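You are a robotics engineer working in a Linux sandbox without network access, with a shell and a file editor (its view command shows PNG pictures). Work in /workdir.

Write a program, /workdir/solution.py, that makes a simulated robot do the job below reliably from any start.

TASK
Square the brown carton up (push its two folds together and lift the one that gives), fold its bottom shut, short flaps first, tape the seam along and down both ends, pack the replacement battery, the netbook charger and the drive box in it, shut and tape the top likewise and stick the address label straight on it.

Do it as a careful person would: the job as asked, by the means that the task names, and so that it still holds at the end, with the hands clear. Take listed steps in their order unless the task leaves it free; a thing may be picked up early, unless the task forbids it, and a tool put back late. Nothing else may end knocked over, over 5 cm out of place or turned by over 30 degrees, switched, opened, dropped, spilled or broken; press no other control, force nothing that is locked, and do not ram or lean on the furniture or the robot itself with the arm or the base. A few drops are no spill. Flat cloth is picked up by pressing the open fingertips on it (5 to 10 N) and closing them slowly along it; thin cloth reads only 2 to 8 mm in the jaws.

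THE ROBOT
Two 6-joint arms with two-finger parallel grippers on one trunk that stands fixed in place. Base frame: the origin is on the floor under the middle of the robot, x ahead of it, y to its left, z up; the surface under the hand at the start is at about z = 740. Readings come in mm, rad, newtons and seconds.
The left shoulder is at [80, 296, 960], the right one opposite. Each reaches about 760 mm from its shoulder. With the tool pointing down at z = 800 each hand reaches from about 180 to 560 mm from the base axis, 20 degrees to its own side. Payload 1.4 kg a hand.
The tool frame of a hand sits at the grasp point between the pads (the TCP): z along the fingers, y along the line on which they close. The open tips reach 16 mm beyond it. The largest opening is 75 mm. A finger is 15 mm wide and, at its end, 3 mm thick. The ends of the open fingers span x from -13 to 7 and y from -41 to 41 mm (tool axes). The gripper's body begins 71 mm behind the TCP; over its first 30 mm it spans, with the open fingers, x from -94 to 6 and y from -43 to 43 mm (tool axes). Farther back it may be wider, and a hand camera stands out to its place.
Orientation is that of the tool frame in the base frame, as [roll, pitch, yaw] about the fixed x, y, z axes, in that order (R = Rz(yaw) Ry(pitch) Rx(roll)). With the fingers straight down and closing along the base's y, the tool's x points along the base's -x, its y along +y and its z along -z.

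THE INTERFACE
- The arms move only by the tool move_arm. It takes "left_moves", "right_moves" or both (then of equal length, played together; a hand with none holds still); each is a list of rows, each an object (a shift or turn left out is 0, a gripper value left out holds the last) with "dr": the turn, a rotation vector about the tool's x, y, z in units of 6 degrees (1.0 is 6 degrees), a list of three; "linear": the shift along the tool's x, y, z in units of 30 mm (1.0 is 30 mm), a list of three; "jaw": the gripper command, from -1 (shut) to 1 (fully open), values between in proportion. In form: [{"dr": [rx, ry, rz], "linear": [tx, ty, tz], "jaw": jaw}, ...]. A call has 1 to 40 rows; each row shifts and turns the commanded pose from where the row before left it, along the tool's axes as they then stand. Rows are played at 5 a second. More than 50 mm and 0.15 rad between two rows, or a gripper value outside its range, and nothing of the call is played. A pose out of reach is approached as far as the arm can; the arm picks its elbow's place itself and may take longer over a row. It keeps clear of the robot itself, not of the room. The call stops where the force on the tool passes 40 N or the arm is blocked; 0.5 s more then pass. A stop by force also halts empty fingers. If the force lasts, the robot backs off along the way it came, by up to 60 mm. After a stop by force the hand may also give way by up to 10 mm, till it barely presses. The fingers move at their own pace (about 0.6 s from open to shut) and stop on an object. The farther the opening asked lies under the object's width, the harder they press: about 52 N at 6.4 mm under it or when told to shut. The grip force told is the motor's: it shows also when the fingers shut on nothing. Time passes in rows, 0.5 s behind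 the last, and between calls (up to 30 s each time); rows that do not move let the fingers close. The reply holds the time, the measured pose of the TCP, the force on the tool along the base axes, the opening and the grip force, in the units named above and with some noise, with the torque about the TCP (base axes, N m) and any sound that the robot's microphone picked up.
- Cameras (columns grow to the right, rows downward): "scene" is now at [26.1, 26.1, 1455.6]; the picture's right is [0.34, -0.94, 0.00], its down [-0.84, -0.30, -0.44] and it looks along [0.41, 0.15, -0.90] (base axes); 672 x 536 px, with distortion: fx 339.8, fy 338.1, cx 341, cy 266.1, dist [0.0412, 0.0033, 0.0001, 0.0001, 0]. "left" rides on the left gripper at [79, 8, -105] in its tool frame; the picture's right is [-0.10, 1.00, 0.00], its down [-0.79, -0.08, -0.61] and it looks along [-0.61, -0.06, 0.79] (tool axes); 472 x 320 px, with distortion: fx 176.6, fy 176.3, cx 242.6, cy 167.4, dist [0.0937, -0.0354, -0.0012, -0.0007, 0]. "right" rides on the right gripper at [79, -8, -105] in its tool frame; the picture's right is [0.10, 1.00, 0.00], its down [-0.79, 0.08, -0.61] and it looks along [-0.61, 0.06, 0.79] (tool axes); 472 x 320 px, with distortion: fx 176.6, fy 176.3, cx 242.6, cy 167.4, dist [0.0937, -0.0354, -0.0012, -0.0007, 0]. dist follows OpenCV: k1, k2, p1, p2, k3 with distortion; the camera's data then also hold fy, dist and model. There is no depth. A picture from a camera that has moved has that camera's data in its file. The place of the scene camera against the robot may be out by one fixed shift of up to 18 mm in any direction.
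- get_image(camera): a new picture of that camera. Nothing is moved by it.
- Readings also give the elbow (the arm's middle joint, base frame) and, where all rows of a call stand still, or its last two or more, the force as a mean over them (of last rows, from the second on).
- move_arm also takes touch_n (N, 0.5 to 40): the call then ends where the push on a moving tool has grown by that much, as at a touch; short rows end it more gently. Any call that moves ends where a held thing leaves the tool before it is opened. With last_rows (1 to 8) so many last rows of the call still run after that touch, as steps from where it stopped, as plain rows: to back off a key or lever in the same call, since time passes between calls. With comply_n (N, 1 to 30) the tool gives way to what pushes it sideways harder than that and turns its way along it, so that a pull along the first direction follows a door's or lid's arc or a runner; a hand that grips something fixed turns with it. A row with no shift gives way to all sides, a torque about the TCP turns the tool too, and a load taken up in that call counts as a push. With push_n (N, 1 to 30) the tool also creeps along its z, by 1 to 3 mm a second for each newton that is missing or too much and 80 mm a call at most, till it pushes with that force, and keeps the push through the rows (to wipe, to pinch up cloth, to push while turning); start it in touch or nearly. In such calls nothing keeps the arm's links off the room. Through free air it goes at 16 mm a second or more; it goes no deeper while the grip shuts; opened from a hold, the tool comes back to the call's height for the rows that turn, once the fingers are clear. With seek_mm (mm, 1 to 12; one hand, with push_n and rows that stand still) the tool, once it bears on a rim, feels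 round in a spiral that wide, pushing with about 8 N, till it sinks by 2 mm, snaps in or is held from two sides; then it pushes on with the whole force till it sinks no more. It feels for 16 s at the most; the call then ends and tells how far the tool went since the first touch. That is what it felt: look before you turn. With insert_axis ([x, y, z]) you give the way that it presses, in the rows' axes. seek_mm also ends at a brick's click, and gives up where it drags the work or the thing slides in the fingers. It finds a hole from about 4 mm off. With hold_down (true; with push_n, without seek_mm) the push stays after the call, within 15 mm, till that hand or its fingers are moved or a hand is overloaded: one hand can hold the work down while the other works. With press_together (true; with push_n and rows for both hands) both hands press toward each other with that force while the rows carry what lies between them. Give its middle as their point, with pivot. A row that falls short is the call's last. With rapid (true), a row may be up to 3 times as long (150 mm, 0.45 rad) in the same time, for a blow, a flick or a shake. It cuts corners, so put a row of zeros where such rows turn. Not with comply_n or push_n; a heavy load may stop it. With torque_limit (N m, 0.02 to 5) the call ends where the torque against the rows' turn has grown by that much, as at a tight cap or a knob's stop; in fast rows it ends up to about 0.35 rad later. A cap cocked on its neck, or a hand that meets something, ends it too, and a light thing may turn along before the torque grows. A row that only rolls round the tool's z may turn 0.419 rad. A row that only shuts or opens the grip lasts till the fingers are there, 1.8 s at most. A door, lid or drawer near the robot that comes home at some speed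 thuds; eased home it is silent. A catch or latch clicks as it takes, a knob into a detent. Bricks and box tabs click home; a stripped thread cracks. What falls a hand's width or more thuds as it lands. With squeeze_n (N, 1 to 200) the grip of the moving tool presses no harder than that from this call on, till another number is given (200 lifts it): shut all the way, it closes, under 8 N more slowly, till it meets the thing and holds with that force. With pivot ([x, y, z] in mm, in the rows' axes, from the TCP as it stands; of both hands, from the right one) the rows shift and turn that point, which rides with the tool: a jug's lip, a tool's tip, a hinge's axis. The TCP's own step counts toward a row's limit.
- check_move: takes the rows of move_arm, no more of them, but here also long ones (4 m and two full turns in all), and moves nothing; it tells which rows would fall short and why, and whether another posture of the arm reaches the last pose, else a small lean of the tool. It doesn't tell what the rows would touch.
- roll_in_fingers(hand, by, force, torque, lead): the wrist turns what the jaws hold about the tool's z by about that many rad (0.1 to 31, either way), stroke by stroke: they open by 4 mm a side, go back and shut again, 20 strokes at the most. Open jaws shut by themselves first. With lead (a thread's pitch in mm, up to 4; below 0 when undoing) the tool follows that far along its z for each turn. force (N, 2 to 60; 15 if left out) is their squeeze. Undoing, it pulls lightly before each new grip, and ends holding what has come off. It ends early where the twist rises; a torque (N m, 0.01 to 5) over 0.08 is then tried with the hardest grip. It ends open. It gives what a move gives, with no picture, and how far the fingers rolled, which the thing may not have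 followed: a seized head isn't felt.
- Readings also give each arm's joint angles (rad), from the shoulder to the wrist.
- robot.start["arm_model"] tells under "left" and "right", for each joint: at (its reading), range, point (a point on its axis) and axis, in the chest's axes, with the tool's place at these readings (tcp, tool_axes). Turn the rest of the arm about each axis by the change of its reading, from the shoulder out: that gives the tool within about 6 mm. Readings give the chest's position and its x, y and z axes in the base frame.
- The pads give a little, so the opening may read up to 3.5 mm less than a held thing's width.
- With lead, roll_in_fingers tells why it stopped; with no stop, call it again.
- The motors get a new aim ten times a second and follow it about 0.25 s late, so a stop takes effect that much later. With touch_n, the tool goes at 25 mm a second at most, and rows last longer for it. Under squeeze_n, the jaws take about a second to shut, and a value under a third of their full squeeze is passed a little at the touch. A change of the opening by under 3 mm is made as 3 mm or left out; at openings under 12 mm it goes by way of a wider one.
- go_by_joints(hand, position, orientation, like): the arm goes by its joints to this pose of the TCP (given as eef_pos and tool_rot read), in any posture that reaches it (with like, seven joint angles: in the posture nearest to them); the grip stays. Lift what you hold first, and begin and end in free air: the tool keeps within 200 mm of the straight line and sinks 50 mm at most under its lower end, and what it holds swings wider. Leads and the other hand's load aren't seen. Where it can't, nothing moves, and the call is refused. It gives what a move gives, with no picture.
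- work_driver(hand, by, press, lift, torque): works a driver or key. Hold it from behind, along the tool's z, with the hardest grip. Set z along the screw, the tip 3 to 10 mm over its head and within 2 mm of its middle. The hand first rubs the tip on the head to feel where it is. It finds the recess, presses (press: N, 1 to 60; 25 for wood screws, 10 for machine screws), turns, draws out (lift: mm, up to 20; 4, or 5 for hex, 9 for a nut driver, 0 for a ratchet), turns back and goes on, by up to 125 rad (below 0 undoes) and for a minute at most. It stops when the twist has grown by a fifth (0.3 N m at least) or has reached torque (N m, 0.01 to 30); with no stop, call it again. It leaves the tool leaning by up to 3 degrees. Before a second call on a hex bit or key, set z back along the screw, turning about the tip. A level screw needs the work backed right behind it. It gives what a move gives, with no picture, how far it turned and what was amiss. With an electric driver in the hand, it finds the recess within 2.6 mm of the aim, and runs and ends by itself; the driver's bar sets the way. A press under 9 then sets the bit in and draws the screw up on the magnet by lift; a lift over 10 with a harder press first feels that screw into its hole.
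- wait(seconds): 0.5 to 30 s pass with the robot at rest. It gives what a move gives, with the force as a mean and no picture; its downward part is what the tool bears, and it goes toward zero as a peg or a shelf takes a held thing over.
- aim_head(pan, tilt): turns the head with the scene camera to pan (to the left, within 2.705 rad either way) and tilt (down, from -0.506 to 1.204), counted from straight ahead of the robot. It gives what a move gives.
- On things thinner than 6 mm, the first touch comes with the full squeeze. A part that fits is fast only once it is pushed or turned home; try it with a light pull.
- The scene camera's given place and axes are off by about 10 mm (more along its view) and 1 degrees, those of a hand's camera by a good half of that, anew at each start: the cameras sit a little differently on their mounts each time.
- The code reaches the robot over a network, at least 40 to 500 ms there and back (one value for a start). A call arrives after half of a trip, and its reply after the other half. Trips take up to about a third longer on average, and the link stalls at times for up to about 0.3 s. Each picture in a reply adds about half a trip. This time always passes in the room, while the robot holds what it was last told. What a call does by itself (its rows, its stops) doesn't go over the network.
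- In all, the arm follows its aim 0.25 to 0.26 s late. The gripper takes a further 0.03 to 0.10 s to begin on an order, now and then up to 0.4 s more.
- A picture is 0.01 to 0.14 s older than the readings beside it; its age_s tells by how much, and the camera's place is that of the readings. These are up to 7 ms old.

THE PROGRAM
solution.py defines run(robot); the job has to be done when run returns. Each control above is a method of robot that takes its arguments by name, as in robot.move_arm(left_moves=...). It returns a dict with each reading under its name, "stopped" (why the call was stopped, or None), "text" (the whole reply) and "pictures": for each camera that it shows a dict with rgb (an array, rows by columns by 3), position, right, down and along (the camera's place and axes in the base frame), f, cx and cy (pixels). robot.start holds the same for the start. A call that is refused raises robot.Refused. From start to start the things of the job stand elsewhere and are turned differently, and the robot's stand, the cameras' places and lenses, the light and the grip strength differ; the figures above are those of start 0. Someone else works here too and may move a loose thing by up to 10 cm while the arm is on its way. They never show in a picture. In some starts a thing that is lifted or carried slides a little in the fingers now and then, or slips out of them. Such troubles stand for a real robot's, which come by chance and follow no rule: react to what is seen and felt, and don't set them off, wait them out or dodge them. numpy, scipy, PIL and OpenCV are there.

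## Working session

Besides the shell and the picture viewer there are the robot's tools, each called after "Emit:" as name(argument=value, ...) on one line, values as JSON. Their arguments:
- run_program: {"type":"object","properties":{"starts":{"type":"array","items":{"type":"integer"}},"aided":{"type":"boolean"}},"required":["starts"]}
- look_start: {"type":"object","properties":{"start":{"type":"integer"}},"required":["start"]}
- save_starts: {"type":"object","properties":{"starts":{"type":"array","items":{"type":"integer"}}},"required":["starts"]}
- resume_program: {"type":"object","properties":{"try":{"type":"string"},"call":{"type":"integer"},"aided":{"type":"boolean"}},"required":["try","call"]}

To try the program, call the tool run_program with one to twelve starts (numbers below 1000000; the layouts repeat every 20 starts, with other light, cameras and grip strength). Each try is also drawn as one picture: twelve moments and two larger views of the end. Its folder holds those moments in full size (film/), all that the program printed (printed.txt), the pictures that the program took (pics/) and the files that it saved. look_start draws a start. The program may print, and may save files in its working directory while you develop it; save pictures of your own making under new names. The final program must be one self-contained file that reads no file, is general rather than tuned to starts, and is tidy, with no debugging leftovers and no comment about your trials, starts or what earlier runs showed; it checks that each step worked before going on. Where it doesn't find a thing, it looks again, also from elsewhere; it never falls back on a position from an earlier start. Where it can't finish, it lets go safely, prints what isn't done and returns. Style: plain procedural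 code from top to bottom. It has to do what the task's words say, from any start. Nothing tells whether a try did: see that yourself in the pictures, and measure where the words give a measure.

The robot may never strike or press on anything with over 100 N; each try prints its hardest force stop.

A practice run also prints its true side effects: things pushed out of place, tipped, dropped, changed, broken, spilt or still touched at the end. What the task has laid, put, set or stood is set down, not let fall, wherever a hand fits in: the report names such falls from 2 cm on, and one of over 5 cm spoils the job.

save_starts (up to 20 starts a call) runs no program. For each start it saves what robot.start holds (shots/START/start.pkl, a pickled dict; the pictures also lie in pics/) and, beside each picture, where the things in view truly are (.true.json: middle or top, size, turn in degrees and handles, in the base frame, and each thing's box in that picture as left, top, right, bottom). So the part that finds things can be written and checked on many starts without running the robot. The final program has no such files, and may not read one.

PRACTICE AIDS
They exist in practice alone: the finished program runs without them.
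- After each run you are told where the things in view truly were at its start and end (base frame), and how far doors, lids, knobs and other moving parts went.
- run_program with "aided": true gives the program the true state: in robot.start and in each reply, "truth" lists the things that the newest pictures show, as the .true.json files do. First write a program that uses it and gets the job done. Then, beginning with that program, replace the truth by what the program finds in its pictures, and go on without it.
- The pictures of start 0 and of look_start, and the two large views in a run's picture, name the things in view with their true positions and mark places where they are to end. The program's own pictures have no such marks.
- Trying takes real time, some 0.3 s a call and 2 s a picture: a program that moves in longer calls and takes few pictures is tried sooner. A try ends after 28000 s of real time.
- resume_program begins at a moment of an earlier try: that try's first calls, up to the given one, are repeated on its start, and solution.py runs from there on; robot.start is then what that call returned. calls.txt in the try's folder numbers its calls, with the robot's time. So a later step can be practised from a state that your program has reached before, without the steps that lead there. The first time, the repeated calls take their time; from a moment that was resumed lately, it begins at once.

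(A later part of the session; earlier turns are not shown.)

```bash
cd /workdir && wc -l src/*.py && tail -40 tmp/d16.txt
```

```text
    10 src/cam0.py
    93 src/debug.py
    89 src/edge0.py
   239 src/fold.py
   376 src/handle.py
   119 src/kin.py
   171 src/label.py
   121 src/main.py
   255 src/motion.py
    81 src/motion0.py
   139 src/pack.py
   178 src/room.py
   277 src/square.py
   145 src/survey.py
   205 src/tape.py
   110 src/things.py
    99 src/tip.py
   223 src/vision.py
  2930 total
work 9 [440.  60. 160.] [ 9.3 28.1 11.5] 143.69323396400677 12.953193984392541
ready [ 547.  -493.8   15.1] [ 517.  -493.8   45.1] 20.86756588366941 [-52.7]
tipping [380. 100. 180.] score 8 way 0 tools 28
===== 1 make room t None
move battery 10 left [551. 196.  45.] [527. 267. -15.] 15.0 ('charger', 'drive box')
take battery left 44.2
move charger 12 left [355. 201. 100.] [277. 267. 100.] 0.0 ('drive box',)
take charger left 38.0
move drive box -8 right [ 559. -116.   18.] [ 577. -141.   63.] 15.0 ()
take drive box right 55.0
===== 2 square the carton up t None
   touch -7.000848871363701 -7.999670138150691
   at -5.505273152171185 -0.00019840229992951208
===== 3 stand it bottom up t None
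landing 12.155581241327146 right 1 [ 390. -120.  -90.]
3
===== 4 fold the bottom's short flaps t None
tools 24 [ 5.  0. -9.] [-9.  0. -5.] [-5. -0. -9.] [ 9.  0. -5.]
     [140. 140.] [ 0.   4.3 -3.6] [ 0. -0.  0.] [ 0.  -4.3 -3.6] [0. 0. 0.]
     [148. 148.] [ 0.   4.7 -3. ] [ 0. -0.  0.] [ 0.  -4.7 -3. ] [0. 0. 0.]
     [148. 148.] [ 0.   4.7 -3. ] [ 0. -0.  0.] [ 0.  -4.7 -3. ] [0. 0. 0.]
===== 5 fold the bottom's long flaps t None
drag [ 390. -120.  -90.] [440.  60. -20.] left -1.0 -1.0 -30.0 0.0 170 16
tools 26 [ 4. -6. -7.] [-6. -7.  4.] [ 0.  7. -7.] [ 9. -4. -4.]
     [ 2.3  6.4 -1.8] [0. 0. 0.] [-2.3 -6.4 -1. ] [-0. -0.  0.]
     [ 2.1  5.8 -4.2] [0. 0. 0.] [-2.1 -5.8 -0.9] [-0. -0.  0.]
     [-2.3 -6.4 -1.8] [-0. -0.  0.] [ 2.3  6.4 -3. ] [0. 0. 0.]
     [-2.1 -5.8 -4.2] [-0. -0.  0.] [ 2.1  5.8 -2.8] [0. 0. 0.]
     [-1.5 -4.  -6.1] [-0.  0. -0.] [ 1.5  4.  -1.9] [-0.  0.  0.]
     [ 1.3  3.5 -2.5] [0. 0. 0.] [-1.3 -3.5 -0.4] [-0. -0.  0.]
     [ 1.1  3.1 -4.8] [0. 0. 0.] [-1.1 -3.1 -0.3] [-0. -0.  0.]
===== 6 lay the tape gun ready t None
ready [ 547.  -493.8   15.1] [ 517.  -493.8   45.1] 20.86756588366941 [-52.7]
Trouble: the right arm finds no free way
ready [ 547.  -493.8   15.1] [ 517.  -493.8   45.1] 20.86756588366941 [-52.7]
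Trouble: the right arm finds no free way
ready [ 547.  -493.8   15.1] [ 517.  -493.8   45.1] 20.86756588366941 [-52.7]
Trouble: the right arm finds no free way
Not done 6 lay the tape gun ready
dry end, calls 139 cpu 79
```

```bash
cd /workdir && cat src/room.py src/motion.py
```

```text
# ---------------------------------------------------------------- keeping clear of things

HAND = np.array([(-12, 22, -86, 26), (-12, -22, -86, 26), (-72, 22, -86, 26), (-72, -22, -86, 26), (-44, 0, -125, 36),
                 (20, 0, -128, 10), (48, 0, -124, 10), (90, 0, -112, 21)], float)     # balls: tool x, y, z, radius
FINGER = np.array([(0, 2, 10, 6), (-4, 3, -3, 8), (-10, 5, -20, 12), (-16, 8, -38, 16), (-10, 14, -58, 17),
                   (-40, 10, -60, 15)], float)
CHEST = part((0, 0, 800), (163, 435, 63), UNSEEN)
SHOULDERS = np.array([(52, 300, 957, 71), (52, -300, 957, 71)], float)
NECK = part((0, 0, 1200), (45, 45, 300), UNSEEN, 30)
PARKED = vec(-0.95, 0.0, 1.25, 1.2, np.pi / 2, 0)
NOBODY = np.array([[0, 0, -999, 1.0]])


def hand_balls(jaw, holds=()):
    """Balls that cover the fingers (the first twelve), what they hold and the hand, in the tool's axes."""
    finger = FINGER + vec(0, jaw / 2, 0, 0)
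    return np.vstack([finger, finger * vec(1, -1, 1, 1), np.reshape(holds, (-1, 4)), HAND])


def balls_at(pose, balls):
    return with_radii(pose[0][..., None, :] + balls[:, :3] @ back(pose[1]), balls[:, 3])


def body(arm, q, jaw=None, holds=None):
    """The balls of the hand, and then those of the arm."""
    p, R, pts, axes = forward(arm.side, q + arm.cal[:6])
    hand = hand_balls(arm.jaw if jaw is None else jaw, arm.holds if holds is None else holds)
    shoulder, elbow, wrist, knuckle = (pts[..., i, :] for i in (1, 2, 3, 4))
    along = (245 * (wrist - elbow) + 60 * np.cross(axes[..., 2, :], wrist - elbow)) / (245 ** 2 + 60 ** 2)
    links = [knuckle, knuckle + axes[..., 4, :] * (50 if arm.side == "left" else -50), elbow]
    links += [wrist - along * d for d in range(0, 251, 50)] + [elbow + (shoulder - elbow) * u for u in (0.25, 0.5)]
    middles = np.concatenate([p[..., None, :] + hand[:, :3] @ back(R), np.stack(links, -2)], -2) + arm.cal[6:9]
    return with_radii(middles, np.r_[hand[:, 3], 40, 36, 55, [42] * 6, 45, 45])


def corner_gap(a, b):
    return np.where((a > 0) & (b > 0), np.sqrt(a * a + b * b), np.maximum(a, b))


def box_gap(balls, box):
    """Each ball's distance from a part."""
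    x, y, z = np.moveaxis(np.abs((balls[..., :3] - box[0]) @ box[1]) - box[2], -1, 0)
    return corner_gap(corner_gap(x + box[4], y + box[4]) - box[4], z) - balls[..., 3]


def ball_gap(a, b):
    """Each of the balls a's distance from the nearest of the balls b."""
    square = (a[..., :3] ** 2).sum(-1)[..., None] + (b[..., :3] ** 2).sum(-1)[..., None, :] - 2 * a[..., :3] @ back(b[..., :3])
    return (np.sqrt(np.maximum(square, 0)) - b[..., None, :, 3]).min(-1) - a[..., 3]


def thing_gap(balls, thing, state=None):
    return np.min([box_gap(balls, piece) for piece in parts_of(thing, state)], axis=0)


def imagined(arm, **changes):
    return SimpleNamespace(**{**vars(arm), **changes})


def other(arm):
    return bot.arms["right" if arm.side == "left" else "left"]


def gaps(balls, partner=NOBODY, skip=()):
    """Each ball's distance from the table, the things on it, the trunk and the other arm."""
    gap = np.minimum(np.minimum(box_gap(balls, CHEST), box_gap(balls, NECK)), ball_gap(balls, partner) - 25)
    if "table" not in skip:
        gap = np.minimum(gap, balls[..., 2] - balls[..., 3] - TABLE)
    for thing in things.values():
        if thing.name not in skip:
            gap = np.minimum(gap, thing_gap(balls, thing))
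    return gap


def trunk_gap(arm, q, jaw=None):
    """How far the arm is from where the robot, which goes by its readings, would take it for touching the trunk."""
    jaw = arm.jaw if jaw is None else jaw
    balls = body(imagined(arm, cal=np.zeros(15)), q, jaw, [(-79, y, -60, 19) for y in (10 + jaw / 2, -10 - jaw / 2)])
    return np.minimum(box_gap(balls, CHEST).min(-1), ball_gap(balls[..., :24, :], SHOULDERS).min(-1))


def ease_of(arm, pose, touching=(), partner=None, jaw=None, without=()):
    """How comfortable poses are: the least of their clearance in mm and their joints' room.

    The fingers and what they hold may be at the things named in touching; those named in without don't count."""
    q, margin = joints_for(arm, *pose)
    ease = np.array(np.degrees(margin) * 1.5 - 50 * (margin < 0))
    balls = body(arm, q[margin >= 0], jaw)
    partner = body(other(arm), other(arm).q) if partner is None else partner
    near = 12 + len(arm.holds)
    gap = np.minimum(gaps(balls[:, :near], partner, touching + without).min(-1), gaps(balls[:, near:], partner, without).min(-1))
    ease[margin >= 0] = np.min([ease[margin >= 0], gap, trunk_gap(arm, q[margin >= 0], jaw) - 5], axis=0)
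    return ease[()]


def pressing_ease(arm, pose, push):
    """How well the hand can push with a force: the robot refuses an aim that is near its chest or far from the hand."""
    q = joints_for(arm, *pose)[0]
    aim = q + extra_aim(arm, q, push)
    return np.minimum(trunk_gap(arm, aim, 30), 45 + 4 * size(push) - size(forward(arm.side, aim)[0] - forward(arm.side, q)[0]))


def joint_steps(vias, step):
    """Joint angles along straight legs from via to via, about step rad apart."""
    legs = []
    for a, b in zip(vias, vias[1:]):
        length = np.abs((b - a) * vec(1.5, 1.5, 1.2, 1, 1, 0.7)).max()
        legs.append(a + (b - a) * eased(int(np.ceil(length / step)) + 1)[:, None])
    return np.vstack(legs)


def wrist_reach(q):
    """How far the wrist lies ahead of the shoulder's upright axis; the arm can't follow a pose across it."""
    return forward("left", q * vec(0, 1, 1, 1, 1, 1))[2][..., 4, 0] - 60


def route(arm, goal, want=30.0):
    """Joint angles along a way to the goal angles that keeps clear, or None."""
    start = joints_for(arm, *arm.goal)[0]
    partner = body(other(arm), other(arm).q)

    def clearance(q):
        return np.concatenate([gaps(body(arm, q), partner), trunk_gap(arm, q)[..., None]], -1)

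    def lifted(q):
        p, R = forward(arm.side, q)[:2]
        return inverse(arm.side, p + chance.uniform((-20, -30, 20), (60, 30, 140)), R)[0]

    ends = [(q, clearance(q)) for q in (start, goal)]
    chance, up = np.random.default_rng(0), vec(0, -0.3, -0.1, 0.1, 0, 0)
    lowest = np.maximum(JOINT_LO + 0.1, vec(-9, -9, 0.45, -9, -9, -9))
    least, best = np.inf, None
    for trial in range(600):
        if trial == 0:
            vias = []
        elif trial < 8:
            vias = [(start + goal) / 2 + up * trial / 2] if trial % 2 else [start + up * trial / 3, goal + up * trial / 3]
        elif trial % 6 == 3:
            vias = [lifted(start), lifted(goal)]
            vias.insert(1, (vias[0] + vias[1]) / 2 + up * chance.uniform(0, 2))
        elif trial % 3 == 2 and len(best) > 2:
            vias = [q + chance.normal(0, 0.12, 6) for q in best[1:-1]]
        else:
            vias = [start + (goal - start) * u + up * chance.uniform(0, 2) + chance.normal(0, min(0.15 + trial / 400, 0.7), 6)
                    for u in ((0.5,), (0.15, 0.85))[trial % 2]]
        vias = [start] + [np.clip(q, lowest, JOINT_HI - 0.1) for q in vias] + [goal]
        qs = joint_steps(vias, 0.09)
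        allowed = np.minimum(*[gap - 3 + 25 * np.abs(qs - q).max(1)[:, None] for q, gap in ends])
        lack = max((np.minimum(allowed, want) - clearance(qs)).max(), 100 - wrist_reach(qs).min())
        if lack < least:
            least, best = lack, vias
        if least <= trial / 25 and least < want - 8:
            return joint_steps(best, 0.085)
    return None


def travel(arm, pose):
    """Take a hand through free air to a pose. If it ends far from its aim, the robot's aim is no longer the one assumed."""
    goal, margin = joints_for(arm, *pose)
    for trial in range(3):
        qs = route(arm, goal) if margin > 0 else None
        if qs is None:
            raise Trouble("the %s arm finds no free way" % arm.side)
        stopped = follow((arm, list(zip(*true_pose(arm.side, qs + flex(arm, qs), arm.cal))), np.zeros(3)))
        if not stopped and (np.abs(arm.bias).max() < 0.05 or trial):
            return
        if bot.reply["stopped"]:
            break
        if not stopped:
            take_aim(arm, False)
    raise Trouble("the %s arm was stopped on its way: %s" % (arm.side, stopped))


def park(*arms):
    for arm in arms:
        if np.abs(arm.q - PARKED).max() > 0.15:
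            travel(arm, true_pose(arm.side, PARKED, arm.cal))

# ---------------------------------------------------------------- moving the soft arms

STICTION = np.radians([0.35, 0.3, 0.38, 1.1, 0.88, 0.85])    # how far a joint's aim must lead it
GEAR_DRAG = np.radians([0, 0.15, 0.13, 0.3, 0.3, 0])         # and how much farther for each N m that it bears
LAG = vec(0, 0, 0, 1.1, 1.1, 1.1)                            # the wrist trails by this many rows
STIFFNESS = vec(80, 80, 80, 10, 10, 10)                      # N m / rad
FLEX = np.radians([0, 0.03, 0, 0.8, 0.8, 0.8])               # rad / N m, not seen by the readings

TIP = vec(0, 0, 16)                                          # between the fingertips, in the tool's axes
HAND_MIDDLE = vec(-38, 0, -110)

bot = SimpleNamespace(robot=None, reply=None, arms={}, scene_cal=np.zeros(6), table=None, heard="", rips=np.zeros(3))


class Trouble(Exception):
    """A step of the job did not work."""


def call(name, **args):
    reply = getattr(bot.robot, name)(**args)
    take_readings(reply)
    bot.heard += str(reply.get("heard", ""))
    return reply


def take_readings(reply):
    if "left_eef_pos" not in reply:
        return
    bot.reply = reply
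    for arm in bot.arms.values():
        p = np.array(reply[arm.side + "_eef_pos"])
        R = Rot.from_euler("xyz", reply[arm.side + "_tool_rot"]).as_matrix()
        told = np.array(reply[arm.side + "_joint angles"])[[0, 1, 3, 4, 5, 6]]
        solved = inverse(arm.side, p, R)[0]
        arm.q = (told + solved) / 2 if np.abs(told - solved).max() < 0.006 else told
        arm.width = reply[arm.side + "_gripper_width"]
        arm.force = np.array(reply[arm.side + "_ft_force"])


def connect(robot):
    bot.robot = robot
    bot.arms = {side: SimpleNamespace(side=side, bias=np.zeros(6), drive=np.zeros(6), cal=np.zeros(15),
                                      load=None, held=None, holds=(), push=np.zeros(3), point=TIP, jaw=75.0) for side in SIDES}
    take_readings(robot.start)
    for arm in bot.arms.values():
        arm.aim = forward(arm.side, arm.q)[:2]
        arm.goal = pose_of(arm)
    return bot.arms["left"], bot.arms["right"]


def joint_torques(arm, q, force, at):
    """Torques that a force at a tool point puts on the joints."""
    p, R, pts, axes = forward(arm.side, q)
    return (np.cross((p + R @ at)[..., None, :] - pts, force) * axes).sum(-1) / 1000


def outer_torques(arm, q, push):
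    """Torques on the joints from what the hand carries and from what it pushes on."""
    torques = joint_torques(arm, q, -push, arm.point) if push.any() else np.zeros(6)
    return torques + joint_torques(arm, q, -Z * arm.load[0], arm.load[1]) if arm.load else torques


def flex(arm, q, push=None):
    own_weight = joint_torques(arm, q, -Z * 9.0, HAND_MIDDLE)
    return FLEX * (own_weight + outer_torques(arm, q, arm.push if push is None else push))


def true_pose(side, q, cal):
    p, R = forward(side, q + cal[:6])[:2]
    return p + cal[6:9], R


def pose_of(arm):
    """Where the hand truly is."""
    return true_pose(arm.side, arm.q + flex(arm, arm.q), arm.cal)


def joints_for(arm, p, R, push=None):
    """The readings at which the hand truly has this pose, and their distance from the limits."""
    q, margin = inverse(arm.side, p - arm.cal[6:9], R)
    q = q - arm.cal[:6] - flex(arm, q, push)
    return q, np.minimum(np.where(margin > 0, margin + 0.1, margin), np.minimum(q - JOINT_LO, JOINT_HI - q).min(-1))


def extra_aim(arm, q, push):
    """How far the aim must lie off the joints to bear the load and to push with a force."""
    return -outer_torques(arm, q, push) / STIFFNESS


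def stiction(arm, q, push):
    p, R, pts, axes = forward(arm.side, q)
    weights = ((10, pts[2], 2), (8, pts[3], 3), (9, p + R @ HAND_MIDDLE, 6))
    own = sum((np.cross(at - pts, -Z * newtons) * axes).sum(-1) / 1000 * (np.arange(6) < joints) for newtons, at, joints in weights)
    return STICTION + GEAR_DRAG * np.abs(own + outer_torques(arm, q, push))


def pose_at(arm, q):
    q = np.clip(q, JOINT_LO + 0.012, JOINT_HI - 0.012)
    q[2] = max(q[2], 0.36)
    return forward(arm.side, q)[:2]


def aims_for(arm, path, push):
    """For each pose of a path: the aim that makes up for load, friction and lag, the way each joint is driven, and an aim that just bears the load."""
    pushes = [arm.push + (push - arm.push) * min(1, (i + 1) / min(4, len(path))) for i in range(len(path))]
    qs = np.array([joints_for(arm, p, R, force)[0] for (p, R), force in zip(path, pushes)])
    drive, last, aims = arm.drive.copy(), arm.q, []
    speed = np.diff(np.vstack([qs[:1], qs, qs[-1:]]), axis=0)
    for i, q in enumerate(qs):
        moving = np.abs(q - last) > 0.0017
        drive = np.where(moving, np.clip(drive + np.sign(q - last), -1, 1), drive)
        drive = np.where(~moving & (np.abs(drive) < 1) & (drive != arm.drive), np.sign(drive - arm.drive), drive)
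        last = np.where(moving, q, last)
        bearing = q + arm.bias + extra_aim(arm, q, pushes[i])
        aims.append((pose_at(arm, bearing + drive * stiction(arm, q, pushes[i]) + LAG * (speed[i] + speed[i + 1]) / 2), drive, pose_at(arm, bearing)))
    return aims


def row_count(a, b):
    return int(max(1, np.ceil(np.linalg.norm(b[0] - a[0]) / 48), np.ceil(np.linalg.norm(rotvec(a[1].T @ b[1])) / 0.145)))


def blend(a, b, u):
    return a[0] + (b[0] - a[0]) * u, a[1] @ Rot.from_rotvec(rotvec(a[1].T @ b[1]) * u).as_matrix()


def row_between(a, b, jaw):
    return {"linear": (a[1].T @ (b[0] - a[0]) / 30).tolist(),
            "dr": (np.degrees(rotvec(a[1].T @ b[1])) / 6).tolist(), "jaw": float(np.clip(jaw / 37.5 - 1, -1, 1))}


def take_aim(arm, known):
    """Start afresh from where the hand is. Where the robot's aim is unknown, or the hand sags under a load, it is set anew."""
    arm.bias, arm.drive, arm.push = np.zeros(6), np.zeros(6), np.zeros(3)
    arm.aim = forward(arm.side, arm.q + extra_aim(arm, arm.q, arm.push))[:2]
    if arm.load or not known:
        with suppress(bot.robot.Refused):
            call("go_by_joints", hand=arm.side, position=arm.aim[0].tolist(), orientation=Rot.from_matrix(arm.aim[1]).as_euler("xyz").tolist())
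    arm.goal = pose_of(arm)


def play(arms, rows, **options):
    """Play rows. Tells why they stopped or fell short, if they did; the hands then start afresh from where they are."""
    reply = call("move_arm", **rows, **options); leadlog(arms,reply)
    stopped = reply["stopped"] or next((reply[key] for key in reply if "out of reach" in key), None)
    for arm in bot.arms.values() if reply["stopped"] else arms if stopped else ():
        take_aim(arm, reply["stopped"])
    for arm in bot.arms.values():
        if arm.held and arm.width < arm.held.width - 9:
            raise Trouble("the %s slipped out of the hand" % dropped(arm))
    return stopped


def add_rows(rows, arms, aims, jaws):
    parts = max(row_count(arm.aim, aim) for arm, aim in zip(arms, aims))
    for arm, aim, jaw in zip(arms, aims, jaws):
        poses = [blend(arm.aim, aim, k / parts) for k in range(parts + 1)]
        rows.setdefault(arm.side + "_moves", []).extend(row_between(a, b, jaw) for a, b in zip(poses, poses[1:]))
        arm.aim = aim


def learn_bias(arm, q_before, aim, drive):
    """Keep what a move has shown of how far the aim must lie off the joints."""
    lead, band = inverse(arm.side, *aim)[0] - arm.q - extra_aim(arm, arm.q, arm.push), stiction(arm, arm.q, arm.push)
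    driven = ((arm.q - q_before) * drive > 0.002) | ((joints_for(arm, *arm.goal)[0] - arm.q) * drive > 0.002)
    arm.bias = np.where(driven, lead - drive * band, np.clip(arm.bias, lead - band, lead + band))


def follow(*moves, learn=True, rest=1, ramp=None, slack=False, **options):
    """Move hands along paths of true poses, a pose a row. Each move is (arm, path) or (arm, path, push). Tells why they stopped, if they did.

    The jaws go from the width ramp to their own. The robot takes an arm that ends far from its aim for blocked,
    so with slack, or under a load, a call ends with an aim that leaves the joints to their friction."""
    n = max(len(m[1]) for m in moves) + rest
    arms = [m[0] for m in moves]
    before, plans, rows = [arm.q for arm in arms], [], {}
    slack = slack or any(arm.load for arm in arms)
    for arm, path, *push in moves:
        push = np.array(push[0], float) if push else arm.push
        plans.append(aims_for(arm, list(path) + [path[-1]] * (n - len(path)), push))
        arm.goal, arm.push = path[-1], push
    for i, steps in enumerate(zip(*plans)):
        jaws = [arm.jaw if ramp is None else np.interp(i, [-1, n - 1 - rest], [ramp, arm.jaw]) for arm in arms]
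        add_rows(rows, arms, [step[0] for step in steps], jaws)
        if i < n - 1 and len(rows[arms[0].side + "_moves"]) < 31:
            continue
        if slack:
            for k in (0, 0, 2):
                add_rows(rows, arms, [step[k] for step in steps], jaws)
        stopped, rows = play(arms, rows, **options), {}
        if stopped:
            return stopped
    for arm, q, (aim, drive, _) in zip(arms, before, steps):
        arm.drive = drive * (not slack)
        if learn:
            learn_bias(arm, q, aim, drive)
    return None


def eased(n):
    u = np.arange(1, n + 1) / n
    return u * u * (3 - 2 * u) * 0.6 + u * 0.4


def line(a, b, step=20.0):
    """Poses from a to b, about step mm (or step / 300 rad) apart."""
    size = max(np.linalg.norm(b[0] - a[0]), 300 * np.linalg.norm(rotvec(a[1].T @ b[1])))
    return [blend(a, b, u) for u in eased(int(np.ceil(size / step)) + 1)]


def swing(arm, a, b, step=0.07):
    """Poses from a to b with the joints turning evenly."""
    qa, qb = (inverse(arm.side, p - arm.cal[6:9], R)[0] for p, R in (a, b))
    size = max(np.abs(qb - qa).max(), np.linalg.norm(b[0] - a[0]) / 350)
    poses = [forward(arm.side, qa + (qb - qa) * u)[:2] for u in eased(int(np.ceil(size / step)) + 1)]
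    return [(p + arm.cal[6:9], R) for p, R in poses]


def miss(arm):
    p, R = pose_of(arm)
    return np.linalg.norm(p - arm.goal[0]) + 60 * np.linalg.norm(rotvec(R.T @ arm.goal[1]))


def settle(*arms, within=2.0):
    """Correct hands until they are at their goals. What is learnt from a hand that does not come nearer is dropped: it touches something."""
    before = [(arm.bias, miss(arm)) for arm in arms]
    for _ in range(4):
        off = [arm for arm in arms if miss(arm) > within]
        if not off:
            break
        follow(*[(arm, [arm.goal]) for arm in off], rest=2)
    for arm, (bias, was) in zip(arms, before):
        if miss(arm) > max(within, was * 0.8):
            arm.bias = bias


def go(arm, p, R=None, step=20.0, push=None, **options):
    path = line(arm.goal, (np.array(p, float), arm.goal[1] if R is None else R), step)
    return follow((arm, path) if push is None else (arm, path, push), **options)


def set_jaw(arm, width, **options):
    arm.jaw = width
    for _ in range(2):
        if not play([arm], {arm.side + "_moves": [row_between(arm.aim, arm.aim, width)] * 2}, **options):
            break


def felt(arm):
    """The force with which the hand pushes at its working point, from how far its joints lag their aims."""
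    lead = inverse(arm.side, *arm.aim)[0] - arm.q - arm.bias - extra_aim(arm, arm.q, np.zeros(3))
    lead = lead - arm.drive * stiction(arm, arm.q, arm.push)
    per_newton = np.column_stack([joint_torques(arm, arm.q, e, arm.point) for e in np.eye(3)]) / STIFFNESS[:, None]
    return np.linalg.lstsq(per_newton, lead, rcond=None)[0]
```

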